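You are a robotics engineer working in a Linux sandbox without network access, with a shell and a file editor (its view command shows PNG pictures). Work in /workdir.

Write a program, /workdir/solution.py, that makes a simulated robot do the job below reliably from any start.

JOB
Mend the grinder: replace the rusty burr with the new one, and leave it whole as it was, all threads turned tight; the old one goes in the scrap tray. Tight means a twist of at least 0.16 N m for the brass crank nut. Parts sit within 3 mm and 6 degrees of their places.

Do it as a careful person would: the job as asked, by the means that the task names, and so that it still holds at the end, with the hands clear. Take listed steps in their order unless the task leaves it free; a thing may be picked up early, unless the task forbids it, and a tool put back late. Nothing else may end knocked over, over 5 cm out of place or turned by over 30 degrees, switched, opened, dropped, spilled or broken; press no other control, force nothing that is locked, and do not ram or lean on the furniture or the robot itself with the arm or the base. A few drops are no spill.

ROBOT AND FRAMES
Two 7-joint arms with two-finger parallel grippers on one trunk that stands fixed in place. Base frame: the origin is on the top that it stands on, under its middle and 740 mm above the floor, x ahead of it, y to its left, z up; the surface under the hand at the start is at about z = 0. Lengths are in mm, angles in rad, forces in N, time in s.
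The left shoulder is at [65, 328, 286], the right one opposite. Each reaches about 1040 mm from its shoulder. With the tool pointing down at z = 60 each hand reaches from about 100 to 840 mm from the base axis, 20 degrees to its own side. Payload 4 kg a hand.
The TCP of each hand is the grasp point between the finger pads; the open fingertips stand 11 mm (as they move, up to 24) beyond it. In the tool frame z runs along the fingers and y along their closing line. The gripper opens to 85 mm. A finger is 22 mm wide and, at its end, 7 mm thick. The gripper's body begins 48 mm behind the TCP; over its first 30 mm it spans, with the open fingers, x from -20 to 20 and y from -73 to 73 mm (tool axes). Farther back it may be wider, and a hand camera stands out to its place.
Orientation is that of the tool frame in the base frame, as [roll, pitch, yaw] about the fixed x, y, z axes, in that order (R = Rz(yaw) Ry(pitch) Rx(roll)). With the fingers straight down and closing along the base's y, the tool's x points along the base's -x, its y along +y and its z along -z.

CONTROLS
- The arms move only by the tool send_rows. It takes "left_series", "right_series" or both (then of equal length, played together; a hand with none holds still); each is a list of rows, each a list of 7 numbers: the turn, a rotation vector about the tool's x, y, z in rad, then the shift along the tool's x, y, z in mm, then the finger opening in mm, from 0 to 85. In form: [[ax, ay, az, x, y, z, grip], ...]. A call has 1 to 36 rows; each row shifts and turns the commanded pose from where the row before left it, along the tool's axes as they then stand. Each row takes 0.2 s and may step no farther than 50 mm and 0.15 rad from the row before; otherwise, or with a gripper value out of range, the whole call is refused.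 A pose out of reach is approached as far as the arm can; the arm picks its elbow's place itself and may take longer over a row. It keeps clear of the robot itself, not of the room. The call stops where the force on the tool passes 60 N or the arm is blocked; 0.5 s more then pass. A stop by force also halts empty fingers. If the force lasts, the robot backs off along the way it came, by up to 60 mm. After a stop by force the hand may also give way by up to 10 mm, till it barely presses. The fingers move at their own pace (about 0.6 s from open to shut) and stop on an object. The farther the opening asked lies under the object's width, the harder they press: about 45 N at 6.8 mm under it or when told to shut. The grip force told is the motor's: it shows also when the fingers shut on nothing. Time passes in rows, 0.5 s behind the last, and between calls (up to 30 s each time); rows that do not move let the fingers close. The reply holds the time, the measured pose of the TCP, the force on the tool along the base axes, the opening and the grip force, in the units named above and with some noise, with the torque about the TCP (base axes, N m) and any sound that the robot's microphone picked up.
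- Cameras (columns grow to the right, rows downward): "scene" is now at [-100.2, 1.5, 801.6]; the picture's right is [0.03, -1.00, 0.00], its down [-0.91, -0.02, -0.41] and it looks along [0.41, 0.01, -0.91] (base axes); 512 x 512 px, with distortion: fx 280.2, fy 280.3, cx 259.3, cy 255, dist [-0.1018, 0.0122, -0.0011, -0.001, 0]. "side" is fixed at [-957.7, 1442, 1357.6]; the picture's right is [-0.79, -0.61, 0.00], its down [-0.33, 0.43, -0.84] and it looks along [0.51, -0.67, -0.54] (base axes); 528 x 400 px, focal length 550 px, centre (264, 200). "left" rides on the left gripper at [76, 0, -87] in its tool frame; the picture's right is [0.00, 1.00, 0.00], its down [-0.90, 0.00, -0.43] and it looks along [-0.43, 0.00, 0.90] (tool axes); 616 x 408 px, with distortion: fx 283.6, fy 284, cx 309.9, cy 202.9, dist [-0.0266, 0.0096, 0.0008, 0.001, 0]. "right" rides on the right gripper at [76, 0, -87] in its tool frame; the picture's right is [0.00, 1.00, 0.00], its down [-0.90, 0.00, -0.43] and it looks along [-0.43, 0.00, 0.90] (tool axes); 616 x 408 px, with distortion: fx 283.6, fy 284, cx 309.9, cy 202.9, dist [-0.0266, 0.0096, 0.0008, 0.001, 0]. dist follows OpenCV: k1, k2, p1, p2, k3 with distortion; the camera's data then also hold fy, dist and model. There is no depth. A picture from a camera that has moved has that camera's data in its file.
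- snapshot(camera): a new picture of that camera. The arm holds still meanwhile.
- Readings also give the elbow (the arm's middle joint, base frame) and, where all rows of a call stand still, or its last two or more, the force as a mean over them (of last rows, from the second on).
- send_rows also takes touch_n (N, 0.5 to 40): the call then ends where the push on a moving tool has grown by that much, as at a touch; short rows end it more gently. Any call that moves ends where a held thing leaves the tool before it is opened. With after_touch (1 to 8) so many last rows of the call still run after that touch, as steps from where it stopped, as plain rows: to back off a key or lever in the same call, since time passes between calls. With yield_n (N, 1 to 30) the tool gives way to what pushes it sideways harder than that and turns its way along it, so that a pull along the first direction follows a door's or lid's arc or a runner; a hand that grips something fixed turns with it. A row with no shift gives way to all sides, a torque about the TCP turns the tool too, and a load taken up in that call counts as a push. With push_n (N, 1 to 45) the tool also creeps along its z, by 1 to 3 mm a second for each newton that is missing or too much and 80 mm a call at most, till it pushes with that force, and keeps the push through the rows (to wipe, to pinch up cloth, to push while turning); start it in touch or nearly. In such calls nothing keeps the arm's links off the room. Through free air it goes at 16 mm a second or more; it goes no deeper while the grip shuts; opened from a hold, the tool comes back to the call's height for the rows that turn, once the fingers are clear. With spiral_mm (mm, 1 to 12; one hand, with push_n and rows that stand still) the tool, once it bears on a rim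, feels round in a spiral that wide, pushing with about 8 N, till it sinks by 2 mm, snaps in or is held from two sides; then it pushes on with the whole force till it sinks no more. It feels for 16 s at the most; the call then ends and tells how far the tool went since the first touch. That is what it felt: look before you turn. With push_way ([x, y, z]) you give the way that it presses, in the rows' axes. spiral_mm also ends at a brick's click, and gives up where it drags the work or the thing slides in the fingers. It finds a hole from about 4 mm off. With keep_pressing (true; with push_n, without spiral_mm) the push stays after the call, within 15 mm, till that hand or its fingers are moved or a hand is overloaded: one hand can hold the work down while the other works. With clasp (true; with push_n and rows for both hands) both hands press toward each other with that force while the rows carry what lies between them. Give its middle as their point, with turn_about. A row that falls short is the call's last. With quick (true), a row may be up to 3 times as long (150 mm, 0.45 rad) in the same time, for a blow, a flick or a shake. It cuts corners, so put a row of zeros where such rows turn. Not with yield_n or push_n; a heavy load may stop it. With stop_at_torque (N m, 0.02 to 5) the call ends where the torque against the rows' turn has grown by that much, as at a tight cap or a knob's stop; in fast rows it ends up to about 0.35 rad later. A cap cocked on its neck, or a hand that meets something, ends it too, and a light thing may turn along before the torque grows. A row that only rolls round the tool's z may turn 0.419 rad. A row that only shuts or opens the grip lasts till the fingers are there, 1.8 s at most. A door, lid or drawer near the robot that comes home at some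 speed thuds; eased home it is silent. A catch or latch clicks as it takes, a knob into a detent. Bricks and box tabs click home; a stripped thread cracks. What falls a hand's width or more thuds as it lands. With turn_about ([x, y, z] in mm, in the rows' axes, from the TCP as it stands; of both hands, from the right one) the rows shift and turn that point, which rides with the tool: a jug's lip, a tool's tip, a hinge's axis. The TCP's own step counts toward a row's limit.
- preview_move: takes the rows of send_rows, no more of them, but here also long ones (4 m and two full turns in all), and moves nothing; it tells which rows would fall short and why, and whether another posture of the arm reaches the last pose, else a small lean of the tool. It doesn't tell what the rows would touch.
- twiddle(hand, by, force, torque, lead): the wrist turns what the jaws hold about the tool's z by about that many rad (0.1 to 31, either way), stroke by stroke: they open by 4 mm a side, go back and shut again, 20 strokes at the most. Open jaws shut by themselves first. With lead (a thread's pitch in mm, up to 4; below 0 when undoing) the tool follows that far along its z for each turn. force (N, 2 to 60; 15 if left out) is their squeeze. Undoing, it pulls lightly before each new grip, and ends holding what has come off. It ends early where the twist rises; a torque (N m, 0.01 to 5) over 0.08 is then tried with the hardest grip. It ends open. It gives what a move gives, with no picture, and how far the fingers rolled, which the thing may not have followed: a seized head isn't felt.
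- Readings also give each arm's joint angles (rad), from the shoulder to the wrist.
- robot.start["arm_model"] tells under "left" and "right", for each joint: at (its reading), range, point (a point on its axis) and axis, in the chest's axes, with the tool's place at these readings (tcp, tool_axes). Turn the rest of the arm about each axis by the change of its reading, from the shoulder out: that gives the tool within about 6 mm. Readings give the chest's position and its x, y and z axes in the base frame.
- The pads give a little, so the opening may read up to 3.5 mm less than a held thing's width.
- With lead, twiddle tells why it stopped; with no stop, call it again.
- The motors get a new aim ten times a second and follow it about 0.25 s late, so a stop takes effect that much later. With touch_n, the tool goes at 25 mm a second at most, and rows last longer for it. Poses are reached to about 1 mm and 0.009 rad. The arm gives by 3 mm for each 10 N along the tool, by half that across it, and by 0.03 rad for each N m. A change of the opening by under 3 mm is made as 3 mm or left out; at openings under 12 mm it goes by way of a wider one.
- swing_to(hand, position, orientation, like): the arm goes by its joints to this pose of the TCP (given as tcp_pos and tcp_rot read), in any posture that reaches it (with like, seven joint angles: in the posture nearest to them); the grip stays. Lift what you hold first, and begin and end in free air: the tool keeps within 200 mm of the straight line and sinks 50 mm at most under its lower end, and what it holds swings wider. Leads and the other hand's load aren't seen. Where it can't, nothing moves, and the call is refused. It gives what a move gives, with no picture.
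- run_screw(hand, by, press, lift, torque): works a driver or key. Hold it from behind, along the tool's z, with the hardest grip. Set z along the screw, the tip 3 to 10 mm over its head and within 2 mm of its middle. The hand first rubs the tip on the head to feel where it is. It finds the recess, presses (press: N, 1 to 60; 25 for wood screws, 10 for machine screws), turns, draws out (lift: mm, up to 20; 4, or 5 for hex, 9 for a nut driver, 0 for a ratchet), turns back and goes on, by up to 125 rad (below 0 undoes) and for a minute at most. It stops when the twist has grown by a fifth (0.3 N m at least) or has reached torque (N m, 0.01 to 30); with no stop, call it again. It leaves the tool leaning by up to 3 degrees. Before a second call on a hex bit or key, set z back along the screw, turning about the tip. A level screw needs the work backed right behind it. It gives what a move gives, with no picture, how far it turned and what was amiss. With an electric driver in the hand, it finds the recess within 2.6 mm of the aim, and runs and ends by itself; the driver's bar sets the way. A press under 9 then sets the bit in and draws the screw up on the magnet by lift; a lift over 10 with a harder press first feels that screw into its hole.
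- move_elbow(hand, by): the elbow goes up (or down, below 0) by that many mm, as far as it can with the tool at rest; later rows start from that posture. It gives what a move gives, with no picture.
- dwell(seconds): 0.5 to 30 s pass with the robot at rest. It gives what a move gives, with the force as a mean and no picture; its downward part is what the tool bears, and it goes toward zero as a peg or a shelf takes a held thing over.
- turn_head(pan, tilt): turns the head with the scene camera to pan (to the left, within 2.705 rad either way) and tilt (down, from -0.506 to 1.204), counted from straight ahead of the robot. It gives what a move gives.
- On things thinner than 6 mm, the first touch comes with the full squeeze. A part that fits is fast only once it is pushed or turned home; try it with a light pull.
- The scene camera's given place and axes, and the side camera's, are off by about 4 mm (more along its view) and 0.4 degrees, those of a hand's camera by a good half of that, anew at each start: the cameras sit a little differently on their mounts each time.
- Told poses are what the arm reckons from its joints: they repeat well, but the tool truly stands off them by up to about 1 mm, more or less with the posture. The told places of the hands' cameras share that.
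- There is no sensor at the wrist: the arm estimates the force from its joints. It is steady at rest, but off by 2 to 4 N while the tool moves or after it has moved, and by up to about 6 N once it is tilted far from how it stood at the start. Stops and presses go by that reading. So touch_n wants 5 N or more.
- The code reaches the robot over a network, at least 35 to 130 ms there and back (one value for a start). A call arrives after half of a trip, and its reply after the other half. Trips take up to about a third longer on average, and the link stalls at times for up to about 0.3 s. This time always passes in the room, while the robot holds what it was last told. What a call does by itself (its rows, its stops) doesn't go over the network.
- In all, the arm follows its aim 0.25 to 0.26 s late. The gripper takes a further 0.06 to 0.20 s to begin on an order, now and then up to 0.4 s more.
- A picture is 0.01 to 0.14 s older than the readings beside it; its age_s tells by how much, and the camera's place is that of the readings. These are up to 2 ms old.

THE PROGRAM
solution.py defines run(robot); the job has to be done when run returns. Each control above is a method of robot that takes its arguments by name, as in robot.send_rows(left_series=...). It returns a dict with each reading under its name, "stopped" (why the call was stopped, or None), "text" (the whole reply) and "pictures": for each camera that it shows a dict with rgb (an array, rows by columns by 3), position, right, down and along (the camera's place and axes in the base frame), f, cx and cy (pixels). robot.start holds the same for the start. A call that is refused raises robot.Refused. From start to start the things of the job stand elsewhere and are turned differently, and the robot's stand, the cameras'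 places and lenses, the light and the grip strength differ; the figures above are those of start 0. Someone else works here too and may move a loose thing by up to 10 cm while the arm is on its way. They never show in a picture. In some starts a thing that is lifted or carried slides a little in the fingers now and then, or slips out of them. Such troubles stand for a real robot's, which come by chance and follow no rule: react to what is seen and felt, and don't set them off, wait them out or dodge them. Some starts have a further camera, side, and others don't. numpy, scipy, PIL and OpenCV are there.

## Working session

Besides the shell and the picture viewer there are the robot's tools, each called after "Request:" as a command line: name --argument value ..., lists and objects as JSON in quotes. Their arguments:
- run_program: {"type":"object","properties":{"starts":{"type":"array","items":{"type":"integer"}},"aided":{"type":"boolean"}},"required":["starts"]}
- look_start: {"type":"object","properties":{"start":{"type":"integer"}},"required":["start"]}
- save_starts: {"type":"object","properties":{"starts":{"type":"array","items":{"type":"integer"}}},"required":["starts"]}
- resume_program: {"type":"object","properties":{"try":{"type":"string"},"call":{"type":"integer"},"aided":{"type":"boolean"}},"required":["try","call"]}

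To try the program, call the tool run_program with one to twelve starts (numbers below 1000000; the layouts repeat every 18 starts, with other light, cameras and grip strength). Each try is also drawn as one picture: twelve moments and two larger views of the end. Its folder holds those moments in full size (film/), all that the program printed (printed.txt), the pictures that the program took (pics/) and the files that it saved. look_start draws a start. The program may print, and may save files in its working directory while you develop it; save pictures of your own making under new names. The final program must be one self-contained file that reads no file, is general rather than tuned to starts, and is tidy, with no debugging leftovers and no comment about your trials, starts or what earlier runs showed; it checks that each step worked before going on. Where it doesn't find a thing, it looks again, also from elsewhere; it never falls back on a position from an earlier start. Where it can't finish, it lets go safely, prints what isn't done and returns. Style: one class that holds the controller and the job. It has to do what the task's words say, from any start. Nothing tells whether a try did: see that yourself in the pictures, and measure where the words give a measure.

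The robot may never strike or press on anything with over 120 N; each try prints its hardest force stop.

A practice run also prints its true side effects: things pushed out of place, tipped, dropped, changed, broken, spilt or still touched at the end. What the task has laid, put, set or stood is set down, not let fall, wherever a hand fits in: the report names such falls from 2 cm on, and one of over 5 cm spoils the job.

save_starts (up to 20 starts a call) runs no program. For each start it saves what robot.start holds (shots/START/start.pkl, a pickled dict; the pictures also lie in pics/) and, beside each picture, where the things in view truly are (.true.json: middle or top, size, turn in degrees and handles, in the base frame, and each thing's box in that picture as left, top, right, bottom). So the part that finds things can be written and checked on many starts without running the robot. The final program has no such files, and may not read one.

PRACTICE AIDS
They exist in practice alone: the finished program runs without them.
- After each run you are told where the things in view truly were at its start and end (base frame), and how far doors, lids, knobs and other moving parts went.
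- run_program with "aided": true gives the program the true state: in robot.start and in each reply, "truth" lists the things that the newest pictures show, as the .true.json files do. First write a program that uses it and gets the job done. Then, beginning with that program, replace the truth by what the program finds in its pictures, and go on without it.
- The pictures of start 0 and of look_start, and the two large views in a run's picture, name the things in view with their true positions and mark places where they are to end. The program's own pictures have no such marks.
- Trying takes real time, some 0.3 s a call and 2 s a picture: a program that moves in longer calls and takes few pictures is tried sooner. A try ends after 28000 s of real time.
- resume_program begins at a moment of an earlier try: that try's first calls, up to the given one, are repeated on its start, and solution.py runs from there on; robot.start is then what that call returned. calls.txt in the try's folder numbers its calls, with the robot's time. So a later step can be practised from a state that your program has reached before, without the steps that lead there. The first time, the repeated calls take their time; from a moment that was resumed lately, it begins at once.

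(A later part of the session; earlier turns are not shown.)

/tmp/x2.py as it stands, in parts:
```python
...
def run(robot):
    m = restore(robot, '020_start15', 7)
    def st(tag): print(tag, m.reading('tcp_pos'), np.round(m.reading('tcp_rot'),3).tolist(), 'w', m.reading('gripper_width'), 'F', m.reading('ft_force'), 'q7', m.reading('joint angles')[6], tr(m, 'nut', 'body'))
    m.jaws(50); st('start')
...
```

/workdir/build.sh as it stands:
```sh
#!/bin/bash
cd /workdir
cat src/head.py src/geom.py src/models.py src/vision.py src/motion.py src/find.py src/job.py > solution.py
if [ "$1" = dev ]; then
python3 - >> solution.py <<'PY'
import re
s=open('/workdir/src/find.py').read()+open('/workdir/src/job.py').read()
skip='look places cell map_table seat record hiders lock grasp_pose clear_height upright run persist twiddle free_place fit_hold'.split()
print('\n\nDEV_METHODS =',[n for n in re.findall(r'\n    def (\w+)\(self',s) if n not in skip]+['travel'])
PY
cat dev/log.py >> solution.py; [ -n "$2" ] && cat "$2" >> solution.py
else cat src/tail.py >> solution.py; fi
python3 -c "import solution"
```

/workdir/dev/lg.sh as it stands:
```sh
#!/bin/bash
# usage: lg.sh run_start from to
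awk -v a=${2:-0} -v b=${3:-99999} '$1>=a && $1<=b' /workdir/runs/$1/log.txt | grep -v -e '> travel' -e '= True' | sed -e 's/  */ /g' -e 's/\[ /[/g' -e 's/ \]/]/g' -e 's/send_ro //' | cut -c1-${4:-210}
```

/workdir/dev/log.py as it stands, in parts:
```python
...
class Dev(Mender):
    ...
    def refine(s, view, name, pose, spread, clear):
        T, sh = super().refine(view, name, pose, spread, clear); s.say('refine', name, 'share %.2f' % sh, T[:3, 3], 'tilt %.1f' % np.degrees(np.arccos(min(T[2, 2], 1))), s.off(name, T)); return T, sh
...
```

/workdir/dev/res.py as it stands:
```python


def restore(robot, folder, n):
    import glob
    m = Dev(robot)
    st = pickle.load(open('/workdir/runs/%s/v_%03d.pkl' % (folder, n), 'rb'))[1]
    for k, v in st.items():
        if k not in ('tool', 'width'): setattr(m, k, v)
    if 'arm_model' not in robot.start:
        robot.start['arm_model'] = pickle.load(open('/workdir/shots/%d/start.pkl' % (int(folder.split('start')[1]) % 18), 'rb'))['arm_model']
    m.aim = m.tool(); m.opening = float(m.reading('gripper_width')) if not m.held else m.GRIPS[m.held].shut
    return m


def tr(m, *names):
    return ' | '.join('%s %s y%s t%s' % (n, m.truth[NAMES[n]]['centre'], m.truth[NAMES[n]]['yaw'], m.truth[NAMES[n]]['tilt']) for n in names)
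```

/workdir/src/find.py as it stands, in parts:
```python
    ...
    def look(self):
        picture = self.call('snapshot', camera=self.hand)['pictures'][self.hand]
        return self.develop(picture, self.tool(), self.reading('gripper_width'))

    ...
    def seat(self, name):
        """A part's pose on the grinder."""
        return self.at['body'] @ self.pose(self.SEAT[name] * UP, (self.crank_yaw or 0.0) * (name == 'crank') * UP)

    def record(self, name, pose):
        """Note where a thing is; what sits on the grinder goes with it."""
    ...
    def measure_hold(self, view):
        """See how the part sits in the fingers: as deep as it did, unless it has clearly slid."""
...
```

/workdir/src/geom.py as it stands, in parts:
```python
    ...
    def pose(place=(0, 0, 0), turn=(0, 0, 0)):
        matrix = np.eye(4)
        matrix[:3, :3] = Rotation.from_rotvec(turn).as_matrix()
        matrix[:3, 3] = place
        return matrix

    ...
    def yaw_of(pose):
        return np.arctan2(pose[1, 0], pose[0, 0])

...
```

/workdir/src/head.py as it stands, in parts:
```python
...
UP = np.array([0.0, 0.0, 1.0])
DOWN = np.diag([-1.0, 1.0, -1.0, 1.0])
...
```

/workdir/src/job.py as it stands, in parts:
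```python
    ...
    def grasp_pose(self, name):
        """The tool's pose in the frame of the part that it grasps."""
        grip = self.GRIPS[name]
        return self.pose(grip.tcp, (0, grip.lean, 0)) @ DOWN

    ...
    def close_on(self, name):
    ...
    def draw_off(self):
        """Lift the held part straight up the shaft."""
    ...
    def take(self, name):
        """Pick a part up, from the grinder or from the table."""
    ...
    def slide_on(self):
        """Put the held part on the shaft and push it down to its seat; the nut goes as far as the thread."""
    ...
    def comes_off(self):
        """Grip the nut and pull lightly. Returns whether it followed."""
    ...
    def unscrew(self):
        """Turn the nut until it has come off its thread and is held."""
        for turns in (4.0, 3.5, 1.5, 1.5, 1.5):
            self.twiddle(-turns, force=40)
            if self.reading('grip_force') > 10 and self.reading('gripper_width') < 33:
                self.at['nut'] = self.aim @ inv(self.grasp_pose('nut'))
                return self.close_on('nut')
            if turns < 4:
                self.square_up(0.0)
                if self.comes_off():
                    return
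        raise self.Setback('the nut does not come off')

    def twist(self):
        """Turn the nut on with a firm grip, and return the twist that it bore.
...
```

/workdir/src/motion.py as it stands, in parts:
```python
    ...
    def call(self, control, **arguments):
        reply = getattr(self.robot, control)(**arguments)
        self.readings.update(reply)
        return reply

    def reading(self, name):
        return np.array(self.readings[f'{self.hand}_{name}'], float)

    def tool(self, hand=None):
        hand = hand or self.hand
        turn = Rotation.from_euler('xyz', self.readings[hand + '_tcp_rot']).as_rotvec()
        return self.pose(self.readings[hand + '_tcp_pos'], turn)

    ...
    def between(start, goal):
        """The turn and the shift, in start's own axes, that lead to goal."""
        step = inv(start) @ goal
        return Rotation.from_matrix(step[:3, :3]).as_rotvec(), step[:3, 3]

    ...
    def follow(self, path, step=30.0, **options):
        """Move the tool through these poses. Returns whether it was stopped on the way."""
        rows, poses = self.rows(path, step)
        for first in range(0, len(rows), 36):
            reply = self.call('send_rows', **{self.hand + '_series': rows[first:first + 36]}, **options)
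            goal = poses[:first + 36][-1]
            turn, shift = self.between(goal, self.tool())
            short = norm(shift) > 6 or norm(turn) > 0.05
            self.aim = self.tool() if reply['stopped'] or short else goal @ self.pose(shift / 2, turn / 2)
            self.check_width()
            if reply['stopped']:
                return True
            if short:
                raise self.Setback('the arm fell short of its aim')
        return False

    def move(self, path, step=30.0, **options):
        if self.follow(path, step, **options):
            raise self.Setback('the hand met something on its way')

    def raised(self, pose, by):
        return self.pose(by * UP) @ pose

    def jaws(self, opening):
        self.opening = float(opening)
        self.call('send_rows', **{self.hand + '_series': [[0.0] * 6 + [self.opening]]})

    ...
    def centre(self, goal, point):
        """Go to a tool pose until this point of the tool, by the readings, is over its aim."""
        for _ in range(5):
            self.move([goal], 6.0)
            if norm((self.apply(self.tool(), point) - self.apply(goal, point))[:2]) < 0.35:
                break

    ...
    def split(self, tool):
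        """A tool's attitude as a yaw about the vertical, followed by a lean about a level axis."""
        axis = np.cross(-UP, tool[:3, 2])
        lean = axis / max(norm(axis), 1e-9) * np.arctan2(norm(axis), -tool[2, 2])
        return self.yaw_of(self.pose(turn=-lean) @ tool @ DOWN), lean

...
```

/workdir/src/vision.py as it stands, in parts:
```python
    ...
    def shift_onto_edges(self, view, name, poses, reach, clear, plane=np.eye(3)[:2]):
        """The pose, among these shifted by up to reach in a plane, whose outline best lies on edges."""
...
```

Request:
run_program --starts '[0,2,3,4,5,6,7,8,9,11,14,15]' --aided true

```text
start 0: the program ran to its end; ended at 870 s after 333 calls; force stops 0; side effects: none; picture: runs/022_start0/film.png
truly, at the start (base frame, mm): spice grinder body middle [184.0, 84.0, 86.0], turned -66.0 degrees; new burr middle [249.0, 229.0, 11.0], turned -115.0 degrees; copper hopper middle [184.0, 84.0, 105.0], turned -66.0 degrees; grinder crank middle [199.0, 49.0, 162.0], turned -66.0 degrees; brass crank nut middle [184.0, 84.0, 166.0], turned -66.0 degrees; rusty burr middle [184.0, 84.0, 86.0], turned -66.0 degrees; scrap tray top [251.0, -134.0, 4.0], turned -89.0 degrees; spice grinder leaflet middle [588.0, -113.0, 133.0], turned -78.0 degrees; scrap tray middle [251.0, -134.0, 11.0], turned -89.0 degrees
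truly, at the end (base frame, mm): spice grinder body middle [185.0, 87.0, 86.0], turned -68.0 degrees; new burr middle [186.0, 87.0, 86.0], turned -117.0 degrees; copper hopper middle [185.0, 87.0, 105.0], turned -69.0 degrees; grinder crank middle [196.0, 51.0, 161.0], turned -73.0 degrees; brass crank nut middle [185.0, 87.0, 166.0], turned -64.0 degrees; rusty burr middle [258.0, -137.0, 15.0], turned 84.0 degrees; scrap tray top [251.0, -134.0, 4.0], turned -89.0 degrees; scrap tray middle [251.0, -134.0, 11.0], turned -89.0 degrees
crank off by -5.4 tilt 4.7 0.8
The grinder is mended.

start 2: the program ran to its end; ended at 126 s after 40 calls; force stops 0; side effects: none; picture: runs/022_start2/film.png
truly, at the start (base frame, mm): spice grinder body middle [561.0, -195.0, 86.0], turned 0.0 degrees; new burr middle [605.0, 6.0, 11.0], turned 63.0 degrees; copper hopper middle [561.0, -195.0, 105.0], turned 0.0 degrees; grinder crank middle [600.0, -195.0, 162.0], turned 0.0 degrees; brass crank nut middle [561.0, -195.0, 166.0], turned 0.0 degrees; rusty burr middle [561.0, -195.0, 86.0], turned 0.0 degrees; scrap tray top [750.0, -151.0, 4.0], turned -27.0 degrees
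truly, at the end (base frame, mm): spice grinder body middle [561.0, -195.0, 86.0], turned 0.0 degrees; new burr middle [605.0, 6.0, 11.0], turned 63.0 degrees; copper hopper middle [561.0, -195.0, 105.0], turned 0.0 degrees; grinder crank middle [600.0, -195.0, 162.0], turned 0.0 degrees; brass crank nut middle [561.0, -195.0, 169.0], turned 111.0 degrees; rusty burr middle [561.0, -195.0, 86.0], turned 0.0 degrees; scrap tray top [750.0, -151.0, 4.0], turned -27.0 degrees; scrap tray middle [750.0, -151.0, 11.0], turned -27.0 degrees
Trying again: the arm fell short of its aim.
Stopped: the arm fell short of its aim. Not done: taking off the nut, taking off the crank, taking off the hopper, taking off the old burr, fitting the new burr, fitting the hopper, fitting the crank, fitting the nut.

start 3: the program ran to its end; ended at 127 s after 38 calls; force stops 0; side effects: none; picture: runs/022_start3/film.png
truly, at the start (base frame, mm): spice grinder body middle [422.0, -109.0, 86.0], turned -13.0 degrees; new burr middle [212.0, -30.0, 11.0], turned 146.0 degrees; copper hopper middle [422.0, -109.0, 105.0], turned -13.0 degrees; grinder crank middle [459.0, -117.0, 162.0], turned -13.0 degrees; brass crank nut middle [422.0, -109.0, 166.0], turned -13.0 degrees; rusty burr middle [422.0, -109.0, 86.0], turned -13.0 degrees; scrap tray top [604.0, -63.0, 4.0], turned 24.0 degrees; scrap tray middle [604.0, -63.0, 11.0], turned 24.0 degrees
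truly, at the end (base frame, mm): spice grinder body middle [422.0, -109.0, 86.0], turned -13.0 degrees; new burr middle [212.0, -30.0, 11.0], turned 146.0 degrees; copper hopper middle [422.0, -109.0, 105.0], turned -13.0 degrees; grinder crank middle [459.0, -117.0, 162.0], turned -13.0 degrees; brass crank nut middle [422.0, -109.0, 169.0], turned 117.0 degrees; rusty burr middle [422.0, -109.0, 86.0], turned -13.0 degrees; scrap tray top [604.0, -63.0, 4.0], turned 24.0 degrees; scrap tray middle [604.0, -63.0, 11.0], turned 24.0 degrees
Trying again: the arm fell short of its aim.
Stopped: the arm fell short of its aim. Not done: taking off the nut, taking off the crank, taking off the hopper, taking off the old burr, fitting the new burr, fitting the hopper, fitting the crank, fitting the nut.

start 4: the program ran to its end; ended at 123 s after 36 calls; force stops 0; side effects: none; picture: runs/022_start4/film.png
truly, at the start (base frame, mm): spice grinder body middle [537.0, -209.0, 86.0], turned -3.0 degrees; new burr middle [491.0, -90.0, 11.0], turned -62.0 degrees; copper hopper middle [537.0, -209.0, 105.0], turned -3.0 degrees; grinder crank middle [575.0, -211.0, 162.0], turned -3.0 degrees; brass crank nut middle [537.0, -209.0, 166.0], turned -3.0 degrees; rusty burr middle [537.0, -209.0, 86.0], turned -3.0 degrees; scrap tray top [825.0, -56.0, 4.0], turned 8.0 degrees; spice grinder leaflet middle [730.0, 181.0, 133.0], turned 6.0 degrees; scrap tray middle [825.0, -56.0, 11.0], turned 8.0 degrees
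truly, at the end (base frame, mm): spice grinder body middle [537.0, -209.0, 86.0], turned -3.0 degrees; new burr middle [491.0, -90.0, 11.0], turned -62.0 degrees; copper hopper middle [537.0, -209.0, 105.0], turned -3.0 degrees; grinder crank middle [575.0, -211.0, 162.0], turned -3.0 degrees; brass crank nut middle [537.0, -209.0, 169.0], turned 111.0 degrees; rusty burr middle [537.0, -209.0, 86.0], turned -3.0 degrees; scrap tray top [825.0, -56.0, 4.0], turned 8.0 degrees; scrap tray middle [825.0, -56.0, 11.0], turned 8.0 degrees; spice grinder leaflet middle [730.0, 181.0, 133.0], turned 6.0 degrees
Trying again: the arm fell short of its aim.
Stopped: the arm fell short of its aim. Not done: taking off the nut, taking off the crank, taking off the hopper, taking off the old burr, fitting the new burr, fitting the hopper, fitting the crank, fitting the nut.

start 5: the program ran to its end; ended at 127 s after 40 calls; force stops 0; side effects: none; picture: runs/022_start5/film.png
truly, at the start (base frame, mm): spice grinder body middle [628.0, -125.0, 86.0], turned 13.0 degrees; new burr middle [695.0, 25.0, 11.0], turned 155.0 degrees; copper hopper middle [628.0, -125.0, 105.0], turned 13.0 degrees; grinder crank middle [665.0, -116.0, 162.0], turned 13.0 degrees; brass crank nut middle [628.0, -125.0, 166.0], turned 13.0 degrees; scrap tray top [807.0, -100.0, 4.0], turned 11.0 degrees
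truly, at the end (base frame, mm): spice grinder body middle [628.0, -125.0, 86.0], turned 13.0 degrees; new burr middle [695.0, 25.0, 11.0], turned 155.0 degrees; copper hopper middle [628.0, -124.0, 105.0], turned 13.0 degrees; grinder crank middle [665.0, -116.0, 162.0], turned 13.0 degrees; brass crank nut middle [628.0, -125.0, 169.0], turned 96.0 degrees; rusty burr middle [628.0, -124.0, 86.0], turned 13.0 degrees; scrap tray top [807.0, -100.0, 4.0], turned 11.0 degrees; scrap tray middle [807.0, -100.0, 11.0], turned 11.0 degrees; spice grinder leaflet middle [773.0, 287.0, 133.0], turned 3.0 degrees
Trying again: the arm fell short of its aim.
Stopped: the arm fell short of its aim. Not done: taking off the nut, taking off the crank, taking off the hopper, taking off the old burr, fitting the new burr, fitting the hopper, fitting the crank, fitting the nut.

start 6: the program ran to its end; ended at 128 s after 40 calls; force stops 0; side effects: none; picture: runs/022_start6/film.png
truly, at the start (base frame, mm): spice grinder body middle [389.0, -122.0, 86.0], turned -11.0 degrees; new burr middle [231.0, 6.0, 11.0], turned -150.0 degrees; copper hopper middle [389.0, -122.0, 105.0], turned -11.0 degrees; grinder crank middle [426.0, -130.0, 162.0], turned -11.0 degrees; brass crank nut middle [389.0, -122.0, 166.0], turned -11.0 degrees; rusty burr middle [389.0, -122.0, 86.0], turned -11.0 degrees; scrap tray top [638.0, -75.0, 4.0], turned 31.0 degrees; spice grinder leaflet middle [611.0, 148.0, 133.0], turned -1.0 degrees
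truly, at the end (base frame, mm): spice grinder body middle [389.0, -122.0, 86.0], turned -11.0 degrees; new burr middle [231.0, 6.0, 11.0], turned -150.0 degrees; copper hopper middle [389.0, -122.0, 105.0], turned -11.0 degrees; grinder crank middle [426.0, -130.0, 162.0], turned -11.0 degrees; brass crank nut middle [389.0, -122.0, 169.0], turned 118.0 degrees; rusty burr middle [389.0, -122.0, 86.0], turned -11.0 degrees; scrap tray top [638.0, -75.0, 4.0], turned 31.0 degrees; scrap tray middle [638.0, -75.0, 11.0], turned 31.0 degrees; spice grinder leaflet middle [611.0, 148.0, 133.0], turned -1.0 degrees
Trying again: the arm fell short of its aim.
Stopped: the arm fell short of its aim. Not done: taking off the nut, taking off the crank, taking off the hopper, taking off the old burr, fitting the new burr, fitting the hopper, fitting the crank, fitting the nut.

start 7: the program ran to its end; ended at 125 s after 37 calls; force stops 0; side effects: none; picture: runs/022_start7/film.png
truly, at the start (base frame, mm): spice grinder body middle [449.0, -68.0, 86.0], turned 1.0 degrees; new burr middle [608.0, 46.0, 11.0], turned 41.0 degrees; copper hopper middle [449.0, -68.0, 105.0], turned 1.0 degrees; grinder crank middle [487.0, -67.0, 162.0], turned 1.0 degrees; brass crank nut middle [449.0, -68.0, 166.0], turned 1.0 degrees; rusty burr middle [449.0, -68.0, 86.0], turned 1.0 degrees; scrap tray top [677.0, -192.0, 4.0], turned 39.0 degrees; scrap tray middle [677.0, -192.0, 11.0], turned 39.0 degrees
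truly, at the end (base frame, mm): spice grinder body middle [449.0, -68.0, 86.0], turned 1.0 degrees; new burr middle [608.0, 46.0, 11.0], turned 41.0 degrees; copper hopper middle [449.0, -68.0, 105.0], turned 1.0 degrees; grinder crank middle [487.0, -67.0, 162.0], turned 1.0 degrees; brass crank nut middle [449.0, -68.0, 169.0], turned 111.0 degrees; rusty burr middle [449.0, -68.0, 86.0], turned 1.0 degrees; scrap tray top [677.0, -192.0, 4.0], turned 39.0 degrees; scrap tray middle [677.0, -192.0, 11.0], turned 39.0 degrees
Trying again: the arm fell short of its aim.
Stopped: the arm fell short of its aim. Not done: taking off the nut, taking off the crank, taking off the hopper, taking off the old burr, fitting the new burr, fitting the hopper, fitting the crank, fitting the nut.

start 8: the program ran to its end; ended at 125 s after 37 calls; force stops 0; side effects: none; picture: runs/022_start8/film.png
truly, at the start (base frame, mm): spice grinder body middle [375.0, -170.0, 86.0], turned -13.0 degrees; new burr middle [493.0, -26.0, 11.0], turned 106.0 degrees; copper hopper middle [375.0, -170.0, 105.0], turned -13.0 degrees; grinder crank middle [413.0, -178.0, 162.0], turned -13.0 degrees; brass crank nut middle [375.0, -170.0, 166.0], turned -13.0 degrees; rusty burr middle [375.0, -170.0, 86.0], turned -13.0 degrees; scrap tray top [659.0, -65.0, 4.0], turned -35.0 degrees; spice grinder leaflet middle [672.0, 153.0, 133.0], turned -7.0 degrees
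truly, at the end (base frame, mm): spice grinder body middle [375.0, -170.0, 86.0], turned -13.0 degrees; new burr middle [493.0, -26.0, 11.0], turned 106.0 degrees; copper hopper middle [375.0, -169.0, 105.0], turned -13.0 degrees; grinder crank middle [413.0, -178.0, 162.0], turned -13.0 degrees; brass crank nut middle [375.0, -170.0, 169.0], turned 112.0 degrees; rusty burr middle [375.0, -169.0, 86.0], turned -13.0 degrees; scrap tray top [659.0, -65.0, 4.0], turned -35.0 degrees; scrap tray middle [659.0, -65.0, 11.0], turned -35.0 degrees
Trying again: the arm fell short of its aim.
Stopped: the arm fell short of its aim. Not done: taking off the nut, taking off the crank, taking off the hopper, taking off the old burr, fitting the new burr, fitting the hopper, fitting the crank, fitting the nut.

start 9: the program ran to its end; ended at 128 s after 37 calls; force stops 0; side effects: none; picture: runs/022_start9/film.png
truly, at the start (base frame, mm): spice grinder body middle [581.0, -185.0, 86.0], turned 45.0 degrees; new burr middle [406.0, 41.0, 11.0], turned 175.0 degrees; copper hopper middle [581.0, -185.0, 105.0], turned 45.0 degrees; grinder crank middle [608.0, -158.0, 162.0], turned 45.0 degrees; brass crank nut middle [581.0, -185.0, 166.0], turned 45.0 degrees; scrap tray top [729.0, 1.0, 4.0], turned 4.0 degrees
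truly, at the end (base frame, mm): spice grinder body middle [581.0, -185.0, 86.0], turned 45.0 degrees; new burr middle [406.0, 41.0, 11.0], turned 175.0 degrees; copper hopper middle [581.0, -185.0, 105.0], turned 45.0 degrees; grinder crank middle [608.0, -158.0, 162.0], turned 45.0 degrees; brass crank nut middle [581.0, -185.0, 169.0], turned 132.0 degrees; rusty burr middle [581.0, -185.0, 86.0], turned 45.0 degrees; scrap tray top [729.0, 1.0, 4.0], turned 4.0 degrees; scrap tray middle [729.0, 1.0, 11.0], turned 4.0 degrees
Trying again: the arm fell short of its aim.
Stopped: the arm fell short of its aim. Not done: taking off the nut, taking off the crank, taking off the hopper, taking off the old burr, fitting the new burr, fitting the hopper, fitting the crank, fitting the nut.

start 11: the program ran to its end; ended at 128 s after 42 calls; force stops 0; side effects: none; picture: runs/022_start11/film.png
truly, at the start (base frame, mm): spice grinder body middle [482.0, -149.0, 86.0], turned -41.0 degrees; new burr middle [432.0, -1.0, 11.0], turned 177.0 degrees; copper hopper middle [482.0, -149.0, 105.0], turned -41.0 degrees; grinder crank middle [511.0, -174.0, 162.0], turned -41.0 degrees; brass crank nut middle [482.0, -149.0, 166.0], turned -41.0 degrees; rusty burr middle [482.0, -149.0, 86.0], turned -41.0 degrees; scrap tray top [703.0, -23.0, 4.0], turned 34.0 degrees; spice grinder leaflet middle [638.0, 204.0, 133.0], turned 9.0 degrees
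truly, at the end (base frame, mm): spice grinder body middle [482.0, -149.0, 86.0], turned -41.0 degrees; new burr middle [432.0, -1.0, 11.0], turned 177.0 degrees; copper hopper middle [482.0, -149.0, 105.0], turned -41.0 degrees; grinder crank middle [511.0, -174.0, 162.0], turned -41.0 degrees; brass crank nut middle [482.0, -149.0, 169.0], turned 69.0 degrees; rusty burr middle [482.0, -149.0, 86.0], turned -41.0 degrees; scrap tray top [703.0, -23.0, 4.0], turned 34.0 degrees; scrap tray middle [703.0, -23.0, 11.0], turned 34.0 degrees; spice grinder leaflet middle [638.0, 204.0, 133.0], turned 9.0 degrees
Trying again: the arm fell short of its aim.
Stopped: the arm fell short of its aim. Not done: taking off the nut, taking off the crank, taking off the hopper, taking off the old burr, fitting the new burr, fitting the hopper, fitting the crank, fitting the nut.

start 14: the program ran to its end; ended at 707 s after 272 calls; force stops 0; side effects: none; picture: runs/022_start14/film.png
truly, at the start (base frame, mm): spice grinder body middle [245.0, 66.0, 86.0], turned -65.0 degrees; new burr middle [162.0, 206.0, 11.0], turned 7.0 degrees; copper hopper middle [245.0, 66.0, 105.0], turned -65.0 degrees; grinder crank middle [261.0, 31.0, 162.0], turned -65.0 degrees; brass crank nut middle [245.0, 66.0, 166.0], turned -65.0 degrees; rusty burr middle [245.0, 66.0, 86.0], turned -65.0 degrees; scrap tray top [313.0, -183.0, 4.0], turned -93.0 degrees; spice grinder leaflet middle [565.0, -216.0, 133.0], turned -89.0 degrees; scrap tray middle [313.0, -183.0, 11.0], turned -93.0 degrees
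truly, at the end (base frame, mm): spice grinder body middle [245.0, 66.0, 86.0], turned -65.0 degrees; new burr middle [245.0, 65.0, 86.0], turned 48.0 degrees; copper hopper middle [245.0, 66.0, 105.0], turned -55.0 degrees; grinder crank middle [262.0, 31.0, 160.0], turned -64.0 degrees; brass crank nut middle [245.0, 66.0, 170.0], turned 27.0 degrees; rusty burr middle [324.0, -183.0, 15.0], turned 71.0 degrees; scrap tray top [313.0, -183.0, 4.0], turned -93.0 degrees; scrap tray middle [313.0, -183.0, 11.0], turned -93.0 degrees; spice grinder leaflet middle [565.0, -216.0, 133.0], turned -89.0 degrees
Trying again: the arm fell short of its aim.
Stopped: the arm fell short of its aim. Not done: fitting the nut.

start 15: the program ran to its end; ended at 125 s after 38 calls; force stops 0; side effects: none; picture: runs/022_start15/film.png
truly, at the start (base frame, mm): spice grinder body middle [617.0, 143.0, 86.0], turned 172.0 degrees; new burr middle [730.0, -99.0, 11.0], turned -74.0 degrees; copper hopper middle [617.0, 143.0, 105.0], turned 172.0 degrees; grinder crank middle [579.0, 148.0, 162.0], turned 172.0 degrees; brass crank nut middle [617.0, 143.0, 166.0], turned 172.0 degrees; rusty burr middle [617.0, 143.0, 86.0], turned 172.0 degrees; scrap tray top [433.0, 102.0, 4.0], turned 145.0 degrees; spice grinder leaflet middle [428.0, -198.0, 133.0], turned -163.0 degrees; scrap tray middle [433.0, 102.0, 11.0], turned 145.0 degrees
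truly, at the end (base frame, mm): spice grinder body middle [617.0, 143.0, 86.0], turned 172.0 degrees; new burr middle [730.0, -99.0, 11.0], turned -74.0 degrees; copper hopper middle [617.0, 143.0, 105.0], turned 172.0 degrees; grinder crank middle [579.0, 148.0, 162.0], turned 172.0 degrees; brass crank nut middle [617.0, 143.0, 169.0], turned -84.0 degrees; rusty burr middle [617.0, 143.0, 86.0], turned 172.0 degrees; scrap tray top [433.0, 102.0, 4.0], turned 145.0 degrees; scrap tray middle [433.0, 102.0, 11.0], turned 145.0 degrees; spice grinder leaflet middle [428.0, -198.0, 133.0], turned -163.0 degrees
Trying again: the arm fell short of its aim.
Stopped: the arm fell short of its aim. Not done: taking off the nut, taking off the crank, taking off the hopper, taking off the old burr, fitting the new burr, fitting the hopper, fitting the crank, fitting the nut.
```

```bash
cd /workdir && dev/lg.sh 022_start2 44 200 330 | cut -c1-300;  dev/lg.sh 022_start0 20 9000 250 | grep -e twiddle -e '!' -e END -e '= 0'| cut -c1-250; dev/lg.sh 022_start14 20 9000 250 | grep -e twiddle -e '!' | cut -c1-250
```

```text
 45.4 #27 6 7 [561. -194.5 183.1] w 50.3 F [-0.3 -0.1 -0.4] q [0.2 0.6 -0. 1.4 0. 1.1 0.1] ez 633 
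 45.4 > unscrew
 45.4 > square_up -1.5707963267948966
 46.1 #28 1 [561.2 -194.5 183.5] w 50.3 F [-0.1 -0.2 -0.2] q [0.2 0.6 -0. 1.4 0. 1.1 0.1] ez 633 
 49.1 #29 12 [561.4 -194.4 183.8] w 50.3 F [-1.4 -0.9 -0.7] q [0.5 0.6 0.4 1.4 -0.3 1.1 -1.4] ez 628 
 49.9 #30 1 [561.3 -194.7 182.8] w 50.3 F [-1.3 -1.1 -0.7] q [0.5 0.6 0.4 1.4 -0.3 1.1 -1.4] ez 627 
 121.1 #31 twiddle -25.132741228718345 -1.25 40 [561.3 -194.7 186.3] w 44.1 F [-1. -1.2 -0.9] q [-0.2 0.8 -0.9 1.4 0.6 1.3 3.] ez 588 fingers rolled: -14.504; strokes: 6
 121.1 > square_up -1.5707963267948966
 122.1 #32 1 [561.3 -194.7 186.3] w 49.9 F [-1. -1.1 -1.] q [-0.2 0.8 -0.9 1.4 0.6 1.3 3.] ez 588 
 124.0 #33 12 [559.8 -194.3 185.8] w 49.9 F [0.9 -0.6 -0.3] q [-0.3 1.4 -2. 1.4 1.5 2. 3.1] ez 345 right hand out of reach, approached as far as the arm can: row 6 (row 6: joint 6, 7 at its end (1 is at the shoulder); short by 1.0 mm and 0.105 rad)
 124.0 !! RAISED Setback the arm fell short of its aim
 124.0 > recover
 125.7 #34 7 15 [558.1 -193.4 208.7] w 49.9 F [0.9 -0.6 -0.2] q [-0.3 1.4 -2. 1.4 1.5 2.1 3.1] ez 364 right hand out of reach, approached as far as the arm can: row 4 (row 4: joint 6, 7 at its end (1 is at the shoulder); short by 8.0 mm and 0.0 rad)
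 125.7 !! RAISED Setback the arm fell short of its aim
 125.7 END spice grinder body [561.0, -195.0, 86.0] 0.0 0
 125.7 END new burr [605.0, 6.0, 11.0] 63.0 0
 125.7 END copper hopper [561.0, -195.0, 105.0] 0.0 0
 125.7 END grinder crank [600.0, -195.0, 162.0] 0.0 4
 125.7 END brass crank nut [561.0, -195.0, 169.0] 111.0 0
 125.7 END rusty burr [561.0, -195.0, 86.0] 0.0 0
 125.7 END scrap tray [750.0, -151.0, 11.0] -27.0 0
 118.5 #27 twiddle -25.132741228718345 -1.25 40 [183.2 83.2 185.4] w 44.8 F [1.1 -1.4 0.8] q [0.9 0.1 -0.2 2.2 0. 0.8 -2.7] ez 704 fingers rolled: -13.631; strokes: 6
 190.2 #32 twiddle -21.991148575128552 -1.25 40 [183.2 83.7 188.6] w 43.9 F [-0.1 1.1 0.4] q [0.8 0.1 -0.3 2.2 0. 0.8 -2.6] ez 705 fingers rolled: -13.614; strokes: 5
 254.0 #48 twiddle -9.42477796076938 -1.25 40 [183.6 84.1 191.2] w 43.9 F [1.1 1.2 0.6] q [0.7 0.1 -0.4 2.2 0. 0.9 -1.6] ez 705 fingers rolled: -9.425; strokes: 4
 279.3 #60 twiddle -9.42477796076938 -1.25 40 [183.4 83.3 197.7] w 28.8 F [1.1 -0.1 -1.2] q [0.8 0.1 -0.3 2.2 0. 0.9 -2.7] ez 705 fingers rolled: -4.189; strokes: 2; stopped: it has come off its thread and is still held
 331.1 !! SLID crank [-9.3 1.4 3.5] -> [-9.6 -1.5 4.] true [511.0, 242.0, 237.0] 170.0 0
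 599.2 !! MOVED grinder crank [199.0, 51.0, 164.0] -> [201.0, 50.0, 161.0] -64.0 8
 722.0 #266 twiddle 25.132741228718345 1.25 20 0.25 [184. 83.3 187.] w 43.9 F [1.6 0. -0.6] q [0.2 0.2 -1. 2.2 0.2 0.9 2.6] ez 698 fingers rolled: 16.93; strokes: 6
 797.3 !! MOVED grinder crank [201.0, 49.0, 160.0] -> [199.0, 49.0, 161.0] -68.0 7
 797.3 #271 twiddle 25.132741228718345 1.25 20 0.25 [183.6 83.5 183.] w 44.5 F [-0.4 -1.3 -0.7] q [0. 0.7 -1.6 2.2 0.7 1.1 3.] ez 623 fingers rolled: 17.977; strokes: 6
 836.0 !! MOVED grinder crank [199.0, 49.0, 161.0] -> [197.0, 48.0, 161.0] -71.0 6
 836.0 #275 twiddle 12.566370614359172 1.25 20 0.25 [182.9 83.2 182.9] w 44.5 F [0.4 0.9 -1.4] q [0. 0.5 -1.5 2.2 0.6 1. 0.6] ez 652 fingers rolled: 2.793; strokes: 4; stopped: the twist at the wrist rose to the torque asked for
 863.9 !! MOVED spice grinder body [185.0, 85.0, 86.0] -> [185.0, 87.0, 86.0] -68.0 0
 863.9 !! MOVED new burr [185.0, 85.0, 86.0] -> [186.0, 87.0, 86.0] -117.0 0
 863.9 !! MOVED copper hopper [184.0, 84.0, 105.0] -> [185.0, 87.0, 105.0] -69.0 0
 863.9 !! MOVED brass crank nut [185.0, 85.0, 166.0] -> [185.0, 87.0, 166.0] -64.0 0
 865.5 = 0.35
 869.6 END spice grinder body [185.0, 87.0, 86.0] -68.0 0
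 869.6 END new burr [186.0, 87.0, 86.0] -117.0 0
 869.6 END copper hopper [185.0, 87.0, 105.0] -69.0 0
 869.6 END grinder crank [196.0, 51.0, 161.0] -73.0 6
 869.6 END brass crank nut [185.0, 87.0, 166.0] -64.0 0
 869.6 END rusty burr [258.0, -137.0, 15.0] 84.0 0
 869.6 END spice grinder leaflet [588.0, -113.0, 133.0] -78.0 0
 869.6 END scrap tray [251.0, -134.0, 11.0] -89.0 0
 119.8 #27 twiddle -25.132741228718345 -1.25 40 [245.1 65.9 185.4] w 43.9 F [0.3 0.3 -0.3] q [1. 0.2 0. 2.1 -0. 0.9 -2.8] ez 698 fingers rolled: -13.806; strokes: 6
 194.6 #35 twiddle -21.991148575128552 -1.25 40 [245.2 65.4 188.3] w 44.5 F [0.5 1.7 -0.8] q [1. 0.2 0. 2.1 0. 0.9 -2.8] ez 698 fingers rolled: -13.788; strokes: 5
 258.9 #50 twiddle -9.42477796076938 -1.25 40 [245.2 65.6 191.3] w 44.5 F [-0.3 0.1 -0.6] q [0.8 0.2 -0.2 2.1 0. 0.9 -1.6] ez 699 fingers rolled: -9.425; strokes: 4
 288.6 #66 twiddle -9.42477796076938 -1.25 40 [245.5 63.2 198.9] w 29.9 F [0.4 0.3 -2.1] q [1. 0.2 -0. 2. 0. 0.9 -2.8] ez 699 fingers rolled: -4.363; strokes: 2; stopped: it has come off its thread and is still held
 351.1 !! MOVED grinder crank [527.0, 246.0, 22.0] -> [527.0, 247.0, 20.0] 169.0 0
 592.1 !! MOVED grinder crank [261.0, 33.0, 165.0] -> [262.0, 31.0, 160.0] -64.0 8
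 701.6 #248 twiddle 25.132741228718345 1.25 20 0.25 [245.4 65. 187.8] w 44.5 F [-1.1 -0.2 0.] q [-0. 0.7 -1.5 2.1 0.8 1.2 3.] ez 614 fingers rolled: 17.977; strokes: 6
 704.9 !! RAISED Setback the arm fell short of its aim
 706.7 !! RAISED Setback the arm fell short of its aim
```

```bash
cd /workdir && grep -n "PIC 3[01]" runs/020_start1/log.txt; cat > /tmp/x.py <<'E'
def run(robot):
    m = restore(robot, '020_start1', 31)
    def st(tag): print(tag, m.reading('tcp_pos'), 'w', m.reading('gripper_width'), 'F', m.reading('ft_force'), tr(m, 'crank'))
    def see():
        view = m.look(); clear = view.clear
        sag = [m.seat('crank') @ m.pose(turn=yaw * UP) @ m.pose(turn=(0, t, 0)) for yaw in np.arange(-3, 4) * 0.03 for t in (0.02, 0.07, 0.12)]
        c = m.shift_onto_edges(view, 'crank', sag, 0.7, clear)
        c, sh = m.refine(view, 'crank', c, [0.5, 0.5, 0.3, 0.01, 0.05, 0.05], clear)
        print('   seen', (inv(m.seat('crank')) @ c)[:3, 3], np.degrees(m.between(m.seat('crank'), c)[0]), round(sh, 2))
        return c
    for off, pre in ((-1.0, 0), (-2.0, 0), (0, 0.07), (-1.0, 0.07), (1.0, 0), (-1.0, 0.035)):
        m.measure_hold(m.look())
        yaw = m.yaw_of(m.seat('crank'))
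        def tool_at(h, o=0.0, t=0.0): return m.pose(m.at['body'][:3, 3] + h * UP, yaw * UP) @ m.pose((o, 0, 0), (0, t, 0)) @ inv(m.hold)
        m.move([tool_at(180, -0.8)], 8.0); m.centre(tool_at(175, -0.8), m.hold[:3, 3])
        m.follow([tool_at(149, -0.8)], 3.0, touch_n=8)
        if m.at['crank'][2, 3] > 155: st('stuck'); m.move([tool_at(198)]); continue
        m.centre(tool_at(148, off, pre), m.hold[:3, 3])
        m.follow([tool_at(141, off, pre)], 2.0, touch_n=6); st('off %s pre %s down' % (off, pre))
        m.held = None; m.jaws(34); m.call('dwell', seconds=1); st('   released')
        m.move([m.raised(m.aim, 55)]); c = see()
        g = c @ m.raised(m.grasp_pose('crank'), -1.5)
        m.move([m.raised(g, 20)]); m.follow([g], 3.0, touch_n=7); m.at['crank'] = c; m.close_on('crank'); m.draw_off()
E
cat dev/res.py /tmp/x.py > /tmp/x2.py; ./build.sh dev /tmp/x2.py
```

```text
394: 522.6     #170 PIC 30
401: 523.5    #172 PIC 31
```

Request:
resume_program --try "020_start1" --call 171 --aided true

```text
start 1: the program ran to its end; ended at 650 s after 111 calls; force stops 0; side effects: sm crank is still touched; picture: runs/023_start1/film.png
truly, at the start (base frame, mm): spice grinder body middle [476.0, -102.0, 86.0], turned 13.0 degrees; new burr middle [267.0, 9.0, 11.0], turned -152.0 degrees; copper hopper middle [476.0, -102.0, 105.0], turned 13.0 degrees; grinder crank middle [513.0, -94.0, 162.0], turned 13.0 degrees; brass crank nut middle [476.0, -102.0, 166.0], turned 13.0 degrees; rusty burr middle [476.0, -102.0, 86.0], turned 13.0 degrees; scrap tray top [734.0, -197.0, 4.0], turned -17.0 degrees
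truly, at the end (base frame, mm): spice grinder body middle [476.0, -102.0, 86.0], turned 13.0 degrees; new burr middle [477.0, -102.0, 86.0], turned -142.0 degrees; copper hopper middle [475.0, -103.0, 105.0], turned 14.0 degrees; grinder crank middle [511.0, -94.0, 218.0], turned 14.0 degrees; brass crank nut middle [451.0, 87.0, 8.0], turned -135.0 degrees; rusty burr middle [736.0, -190.0, 15.0], turned -9.0 degrees; scrap tray top [734.0, -197.0, 4.0], turned -17.0 degrees; scrap tray middle [734.0, -197.0, 11.0], turned -17.0 degrees; spice grinder leaflet middle [780.0, 176.0, 133.0], turned -1.0 degrees
off -1.0 pre 0 down [501.1 -96.9 169.7] w 12.8 F [ 3.9  1.1 -0.7] crank [512.0, -94.0, 164.0] y13.0 t1
   released [499.8 -97.  169.9] w 34.0 F [ 1.7  0.8 -1.2] crank [514.0, -93.0, 160.0] y13.0 t9
   seen [-0.   0.2 -0. ] [0.1 7.3 0.4] 0.78
off -2.0 pre 0 down [501.8 -96.7 167.6] w 12.8 F [ 1.   0.  -0.3] crank [512.0, -94.0, 164.0] y13.0 t2
   released [501.8 -96.8 167.5] w 34.0 F [-0.3 -0.1 -1. ] crank [514.0, -94.0, 161.0] y13.0 t8
   seen [-0.1 -0.2 -0. ] [0.  5.7 0.3] 0.74
off 0 pre 0.07 down [503.9 -96.4 165.4] w 12.8 F [ 0.2  1.4 -1.3] crank [514.0, -94.0, 161.0] y13.0 t6
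   released [503.9 -96.3 165.3] w 34.0 F [ 1.2  1.3 -0.7] crank [514.0, -94.0, 161.0] y13.0 t6
   seen [-0.3  0.1  0. ] [ 0.1  4.8 -0. ] 0.77
off -1.0 pre 0.07 down [502.5 -96.6 167.3] w 12.8 F [ 3.5 -0.6 -0.8] crank [513.0, -94.0, 162.0] y13.0 t6
   released [500.6 -96.6 167.2] w 34.0 F [ 0.3  0.1 -0.8] crank [514.0, -93.0, 160.0] y14.0 t9
   seen [-0.1  0.2 -0. ] [0.2 7.2 0.6] 0.77
off 1.0 pre 0 down [502.3 -96.7 166.2] w 12.8 F [-0.2 -0.6  2.2] crank [513.0, -94.0, 163.0] y13.0 t2
   released [502.3 -96.7 166.1] w 34.0 F [ 0.3 -0.3 -1.9] crank [513.0, -94.0, 162.0] y13.0 t4
   seen [0.2 0.2 0. ] [0.1 2.6 0.2] 0.81
off -1.0 pre 0.035 down [501.8 -96.4 168.5] w 12.8 F [ 3.5  1.9 -1. ] crank [512.0, -94.0, 163.0] y14.0 t4
   released [499.9 -97.4 168.9] w 34.0 F [ 0.   0.4 -1.2] crank [514.0, -93.0, 160.0] y14.0 t8
   seen [ 0.3  0.2 -0. ] [-0.1  6.6  0.8] 0.75
```

```bash
cd /workdir && cat > /tmp/x.py <<'E'
def run(robot):
    m = restore(robot, '020_start1', 31)
    def st(tag): print(tag, m.reading('tcp_pos'), 'w', m.reading('gripper_width'), 'F', m.reading('ft_force'), tr(m, 'crank'))
    def see():
        view = m.look(); clear = view.clear
        sag = [m.seat('crank') @ m.pose(turn=yaw * UP) @ m.pose(turn=(0, t, 0)) for yaw in np.arange(-3, 4) * 0.03 for t in (0.02, 0.07, 0.12)]
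        c = m.shift_onto_edges(view, 'crank', sag, 0.7, clear)
        c, sh = m.refine(view, 'crank', c, [0.5, 0.5, 0.3, 0.01, 0.05, 0.05], clear)
        print('   seen', (inv(m.seat('crank')) @ c)[:3, 3], np.degrees(m.between(m.seat('crank'), c)[0]), round(sh, 2))
        return c
    for k, off in enumerate((2.5, 1.0, 0.5, 1.5)):
        m.measure_hold(m.look())
        yaw = m.yaw_of(m.seat('crank'))
        def tool_at(h, o=0.0, t=0.0): return m.pose(m.at['body'][:3, 3] + h * UP, yaw * UP) @ m.pose((o, 0, 0), (0, t, 0)) @ inv(m.hold)
        m.move([tool_at(180, -0.5)], 8.0); m.centre(tool_at(175, -0.5), m.hold[:3, 3])
        m.follow([tool_at(141, -0.5)], 3.0, touch_n=6); st('down')
        if m.at['crank'][2, 3] > 155: st('stuck'); m.move([tool_at(198)]); continue
        m.follow([tool_at(m.at['crank'][2, 3] + 0.5, off)]); st('off %s' % off)
        m.held = None; m.jaws(34); st('   released')
        m.move([m.raised(m.aim, 55)]); c = see()
        if k == 3: break
        g = c @ m.raised(m.grasp_pose('crank'), -1.5)
        m.move([m.raised(g, 20)]); m.follow([g], 3.0, touch_n=7); m.at['crank'] = c; m.close_on('crank'); m.draw_off()
    m.fitted.append('crank'); m.record('body', m.at['body'])
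    m.take('nut'); m.slide_on(); m.held = None
    def st(tag): print(tag, m.reading('tcp_pos'), 'w', m.reading('gripper_width'), 'F', m.reading('ft_force'), 'Tz %.2f' % m.reading('torque')[2], 'g', m.reading('grip_force'), 'q7', m.reading('joint angles')[6].round(1), tr(m, 'nut', 'crank', 'body').replace('.0', ''))
    def rows(r): m.call('send_rows', right_series=r); m.aim = m.tool()
    def stroke(sweep, shut):
        n = int(np.ceil(abs(sweep) / 0.41))
        rows([[0] * 6 + [shut]] + [[0, 0, sweep / n, 0, 0, 0, shut]] * n)
    def back(sweep, z):
        n = int(np.ceil(abs(sweep) / 0.41)); m.opening = 38
        rows([[0] * 6 + [38]] + [[0, 0, -sweep / n, 0, 0, 0, 38]] * n)
        m.move([m.pose((*m.at['body'][:2, 3], z), m.split(m.aim)[0] * UP) @ DOWN])
    st('on'); z = m.aim[2, 3]
    stroke(1.5, 20); st('first')
    for k in range(13):
        back(np.pi, max(z - 0.625 * (k + 0.5), 183)); stroke(np.pi, 27); st('dn')
    back(np.pi / 2, 183); print('twist', m.twist()); st('tight')
    back(np.pi / 2 * -1, 183.5)
    for k in range(13):
        stroke(-np.pi, 20); st('up'); back(-np.pi, 183.5 + 0.625 * k)
    print(m.comes_off()); st('off')
E
cat dev/res.py /tmp/x.py > /tmp/x2.py; ./build.sh dev /tmp/x2.py
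```

```text
(no output)
```

Request:
resume_program --try "020_start1" --call 171 --aided true

```text
start 1: the program ran to its end; ended at 854 s after 186 calls; force stops 0; side effects: sm nut is still touched; picture: runs/024_start1/film.png
truly, at the start (base frame, mm): spice grinder body middle [476.0, -102.0, 86.0], turned 13.0 degrees; new burr middle [267.0, 9.0, 11.0], turned -152.0 degrees; copper hopper middle [476.0, -102.0, 105.0], turned 13.0 degrees; grinder crank middle [513.0, -94.0, 162.0], turned 13.0 degrees; brass crank nut middle [476.0, -102.0, 166.0], turned 13.0 degrees; rusty burr middle [476.0, -102.0, 86.0], turned 13.0 degrees; scrap tray top [734.0, -197.0, 4.0], turned -17.0 degrees
truly, at the end (base frame, mm): spice grinder body middle [476.0, -102.0, 86.0], turned 13.0 degrees; new burr middle [477.0, -102.0, 86.0], turned -142.0 degrees; copper hopper middle [476.0, -103.0, 105.0], turned 14.0 degrees; grinder crank middle [514.0, -93.0, 160.0], turned 14.0 degrees; brass crank nut middle [477.0, -103.0, 177.0], turned 3.0 degrees; rusty burr middle [736.0, -190.0, 15.0], turned -9.0 degrees; scrap tray top [734.0, -197.0, 4.0], turned -17.0 degrees; scrap tray middle [734.0, -197.0, 11.0], turned -17.0 degrees; spice grinder leaflet middle [780.0, 176.0, 133.0], turned -1.0 degrees
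6] y13 t0
twist 0.49375
tight [ 476.  -102.1  182.1] w 50.4 F [ 1.3  0.4 -0.6] Tz 0.05 g 0.1 q7 -0.4 nut [476, -102, 166] y-166 t0 | crank [514, -93, 161] y14 t6 | body [476, -102, 86] y13 t0
up [ 476.3 -101.9  184. ] w 28.8 F [-8.1  3.1 -1.5] Tz -0.07 g 37.1 q7 0.6 nut [477, -102, 166] y2 t0 | crank [514, -93, 161] y14 t7 | body [476, -102, 86] y13 t0
up [ 476.2 -102.8  183.4] w 28.8 F [-3.2 -1.8 -0.7] Tz 0.00 g 35.4 q7 0.5 nut [476, -102, 167] y-178 t0 | crank [514, -93, 161] y14 t7 | body [476, -102, 86] y13 t0
up [ 476.3 -102.9  184.6] w 28.8 F [-3.5  1.5 -0.7] Tz 0.02 g 36.1 q7 0.5 nut [476, -102, 168] y2 t0 | crank [514, -93, 161] y14 t8 | body [476, -102, 86] y13 t0
up [ 476.3 -102.7  184.7] w 28.8 F [-5.4 -1.4 -0.7] Tz -0.18 g 44.0 q7 0.5 nut [476, -102, 168] y-178 t0 | crank [514, -93, 161] y14 t8 | body [476, -102, 86] y13 t0
up [ 476.2 -101.8  186.3] w 28.8 F [-4.5  4.2 -0.6] Tz -0.09 g 36.2 q7 0.6 nut [476, -102, 169] y2 t0 | crank [514, -93, 160] y14 t8 | body [476, -102, 86] y13 t0
up [ 476.4 -103.   186.5] w 28.8 F [-4.2  1.8 -2.1] Tz 0.08 g 35.5 q7 0.6 nut [476, -102, 169] y-178 t0 | crank [514, -93, 160] y14 t9 | body [476, -102, 86] y13 t0
up [ 476.3 -102.6  188.1] w 28.8 F [-2.7  0.1 -0.7] Tz -0.21 g 35.9 q7 0.6 nut [476, -102, 170] y2 t0 | crank [514, -93, 160] y15 t9 | body [476, -102, 86] y13 t0
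up [ 476.4 -102.7  188.5] w 28.8 F [-1.7 -0.2  1.5] Tz -0.01 g 36.0 q7 0.6 nut [476, -102, 171] y-178 t0 | crank [514, -93, 160] y15 t9 | body [476, -102, 86] y13 t0
up [ 476.3 -102.5  188.1] w 28.8 F [-6.7  0.4 -1.5] Tz -0.06 g 45.0 q7 0.6 nut [476, -102, 171] y2 t0 | crank [514, -93, 160] y14 t10 | body [476, -102, 86] y13 t0
up [ 476.1 -102.3  189.5] w 28.8 F [-4.3  0.4 -0.9] Tz -0.15 g 36.4 q7 0.6 nut [476, -102, 172] y-177 t0 | crank [514, -93, 160] y14 t10 | body [476, -102, 86] y13 t0
up [ 476.8 -101.6  189.6] w 28.8 F [-7.1  2.2 -0.9] Tz -0.16 g 35.5 q7 0.6 nut [477, -102, 173] y3 t0 | crank [514, -93, 160] y14 t10 | body [477, -102, 86] y13 t0
up [ 476.2 -102.4  189.6] w 28.8 F [-3.7  0.8 -1.9] Tz 0.17 g 35.5 q7 0.6 nut [476, -102, 173] y-177 t0 | crank [514, -93, 160] y14 t10 | body [476, -102, 86] y13 t0
up [ 476.8 -102.9  190.5] w 29.2 F [-1.9  2.5 -0.3] Tz 0.04 g 36.3 q7 0.6 nut [477, -103, 173] y3 t0 | crank [514, -93, 160] y14 t10 | body [476, -102, 86] y13 t0
True
off [ 477.4 -102.8  194.9] w 29.2 F [ 0.3  0.6 -1.3] Tz -0.13 g 35.6 q7 -1.3 nut [477, -103, 177] y3 t0 | crank [514, -93, 160] y14 t10 | body [476, -102, 86] y13 t0
```

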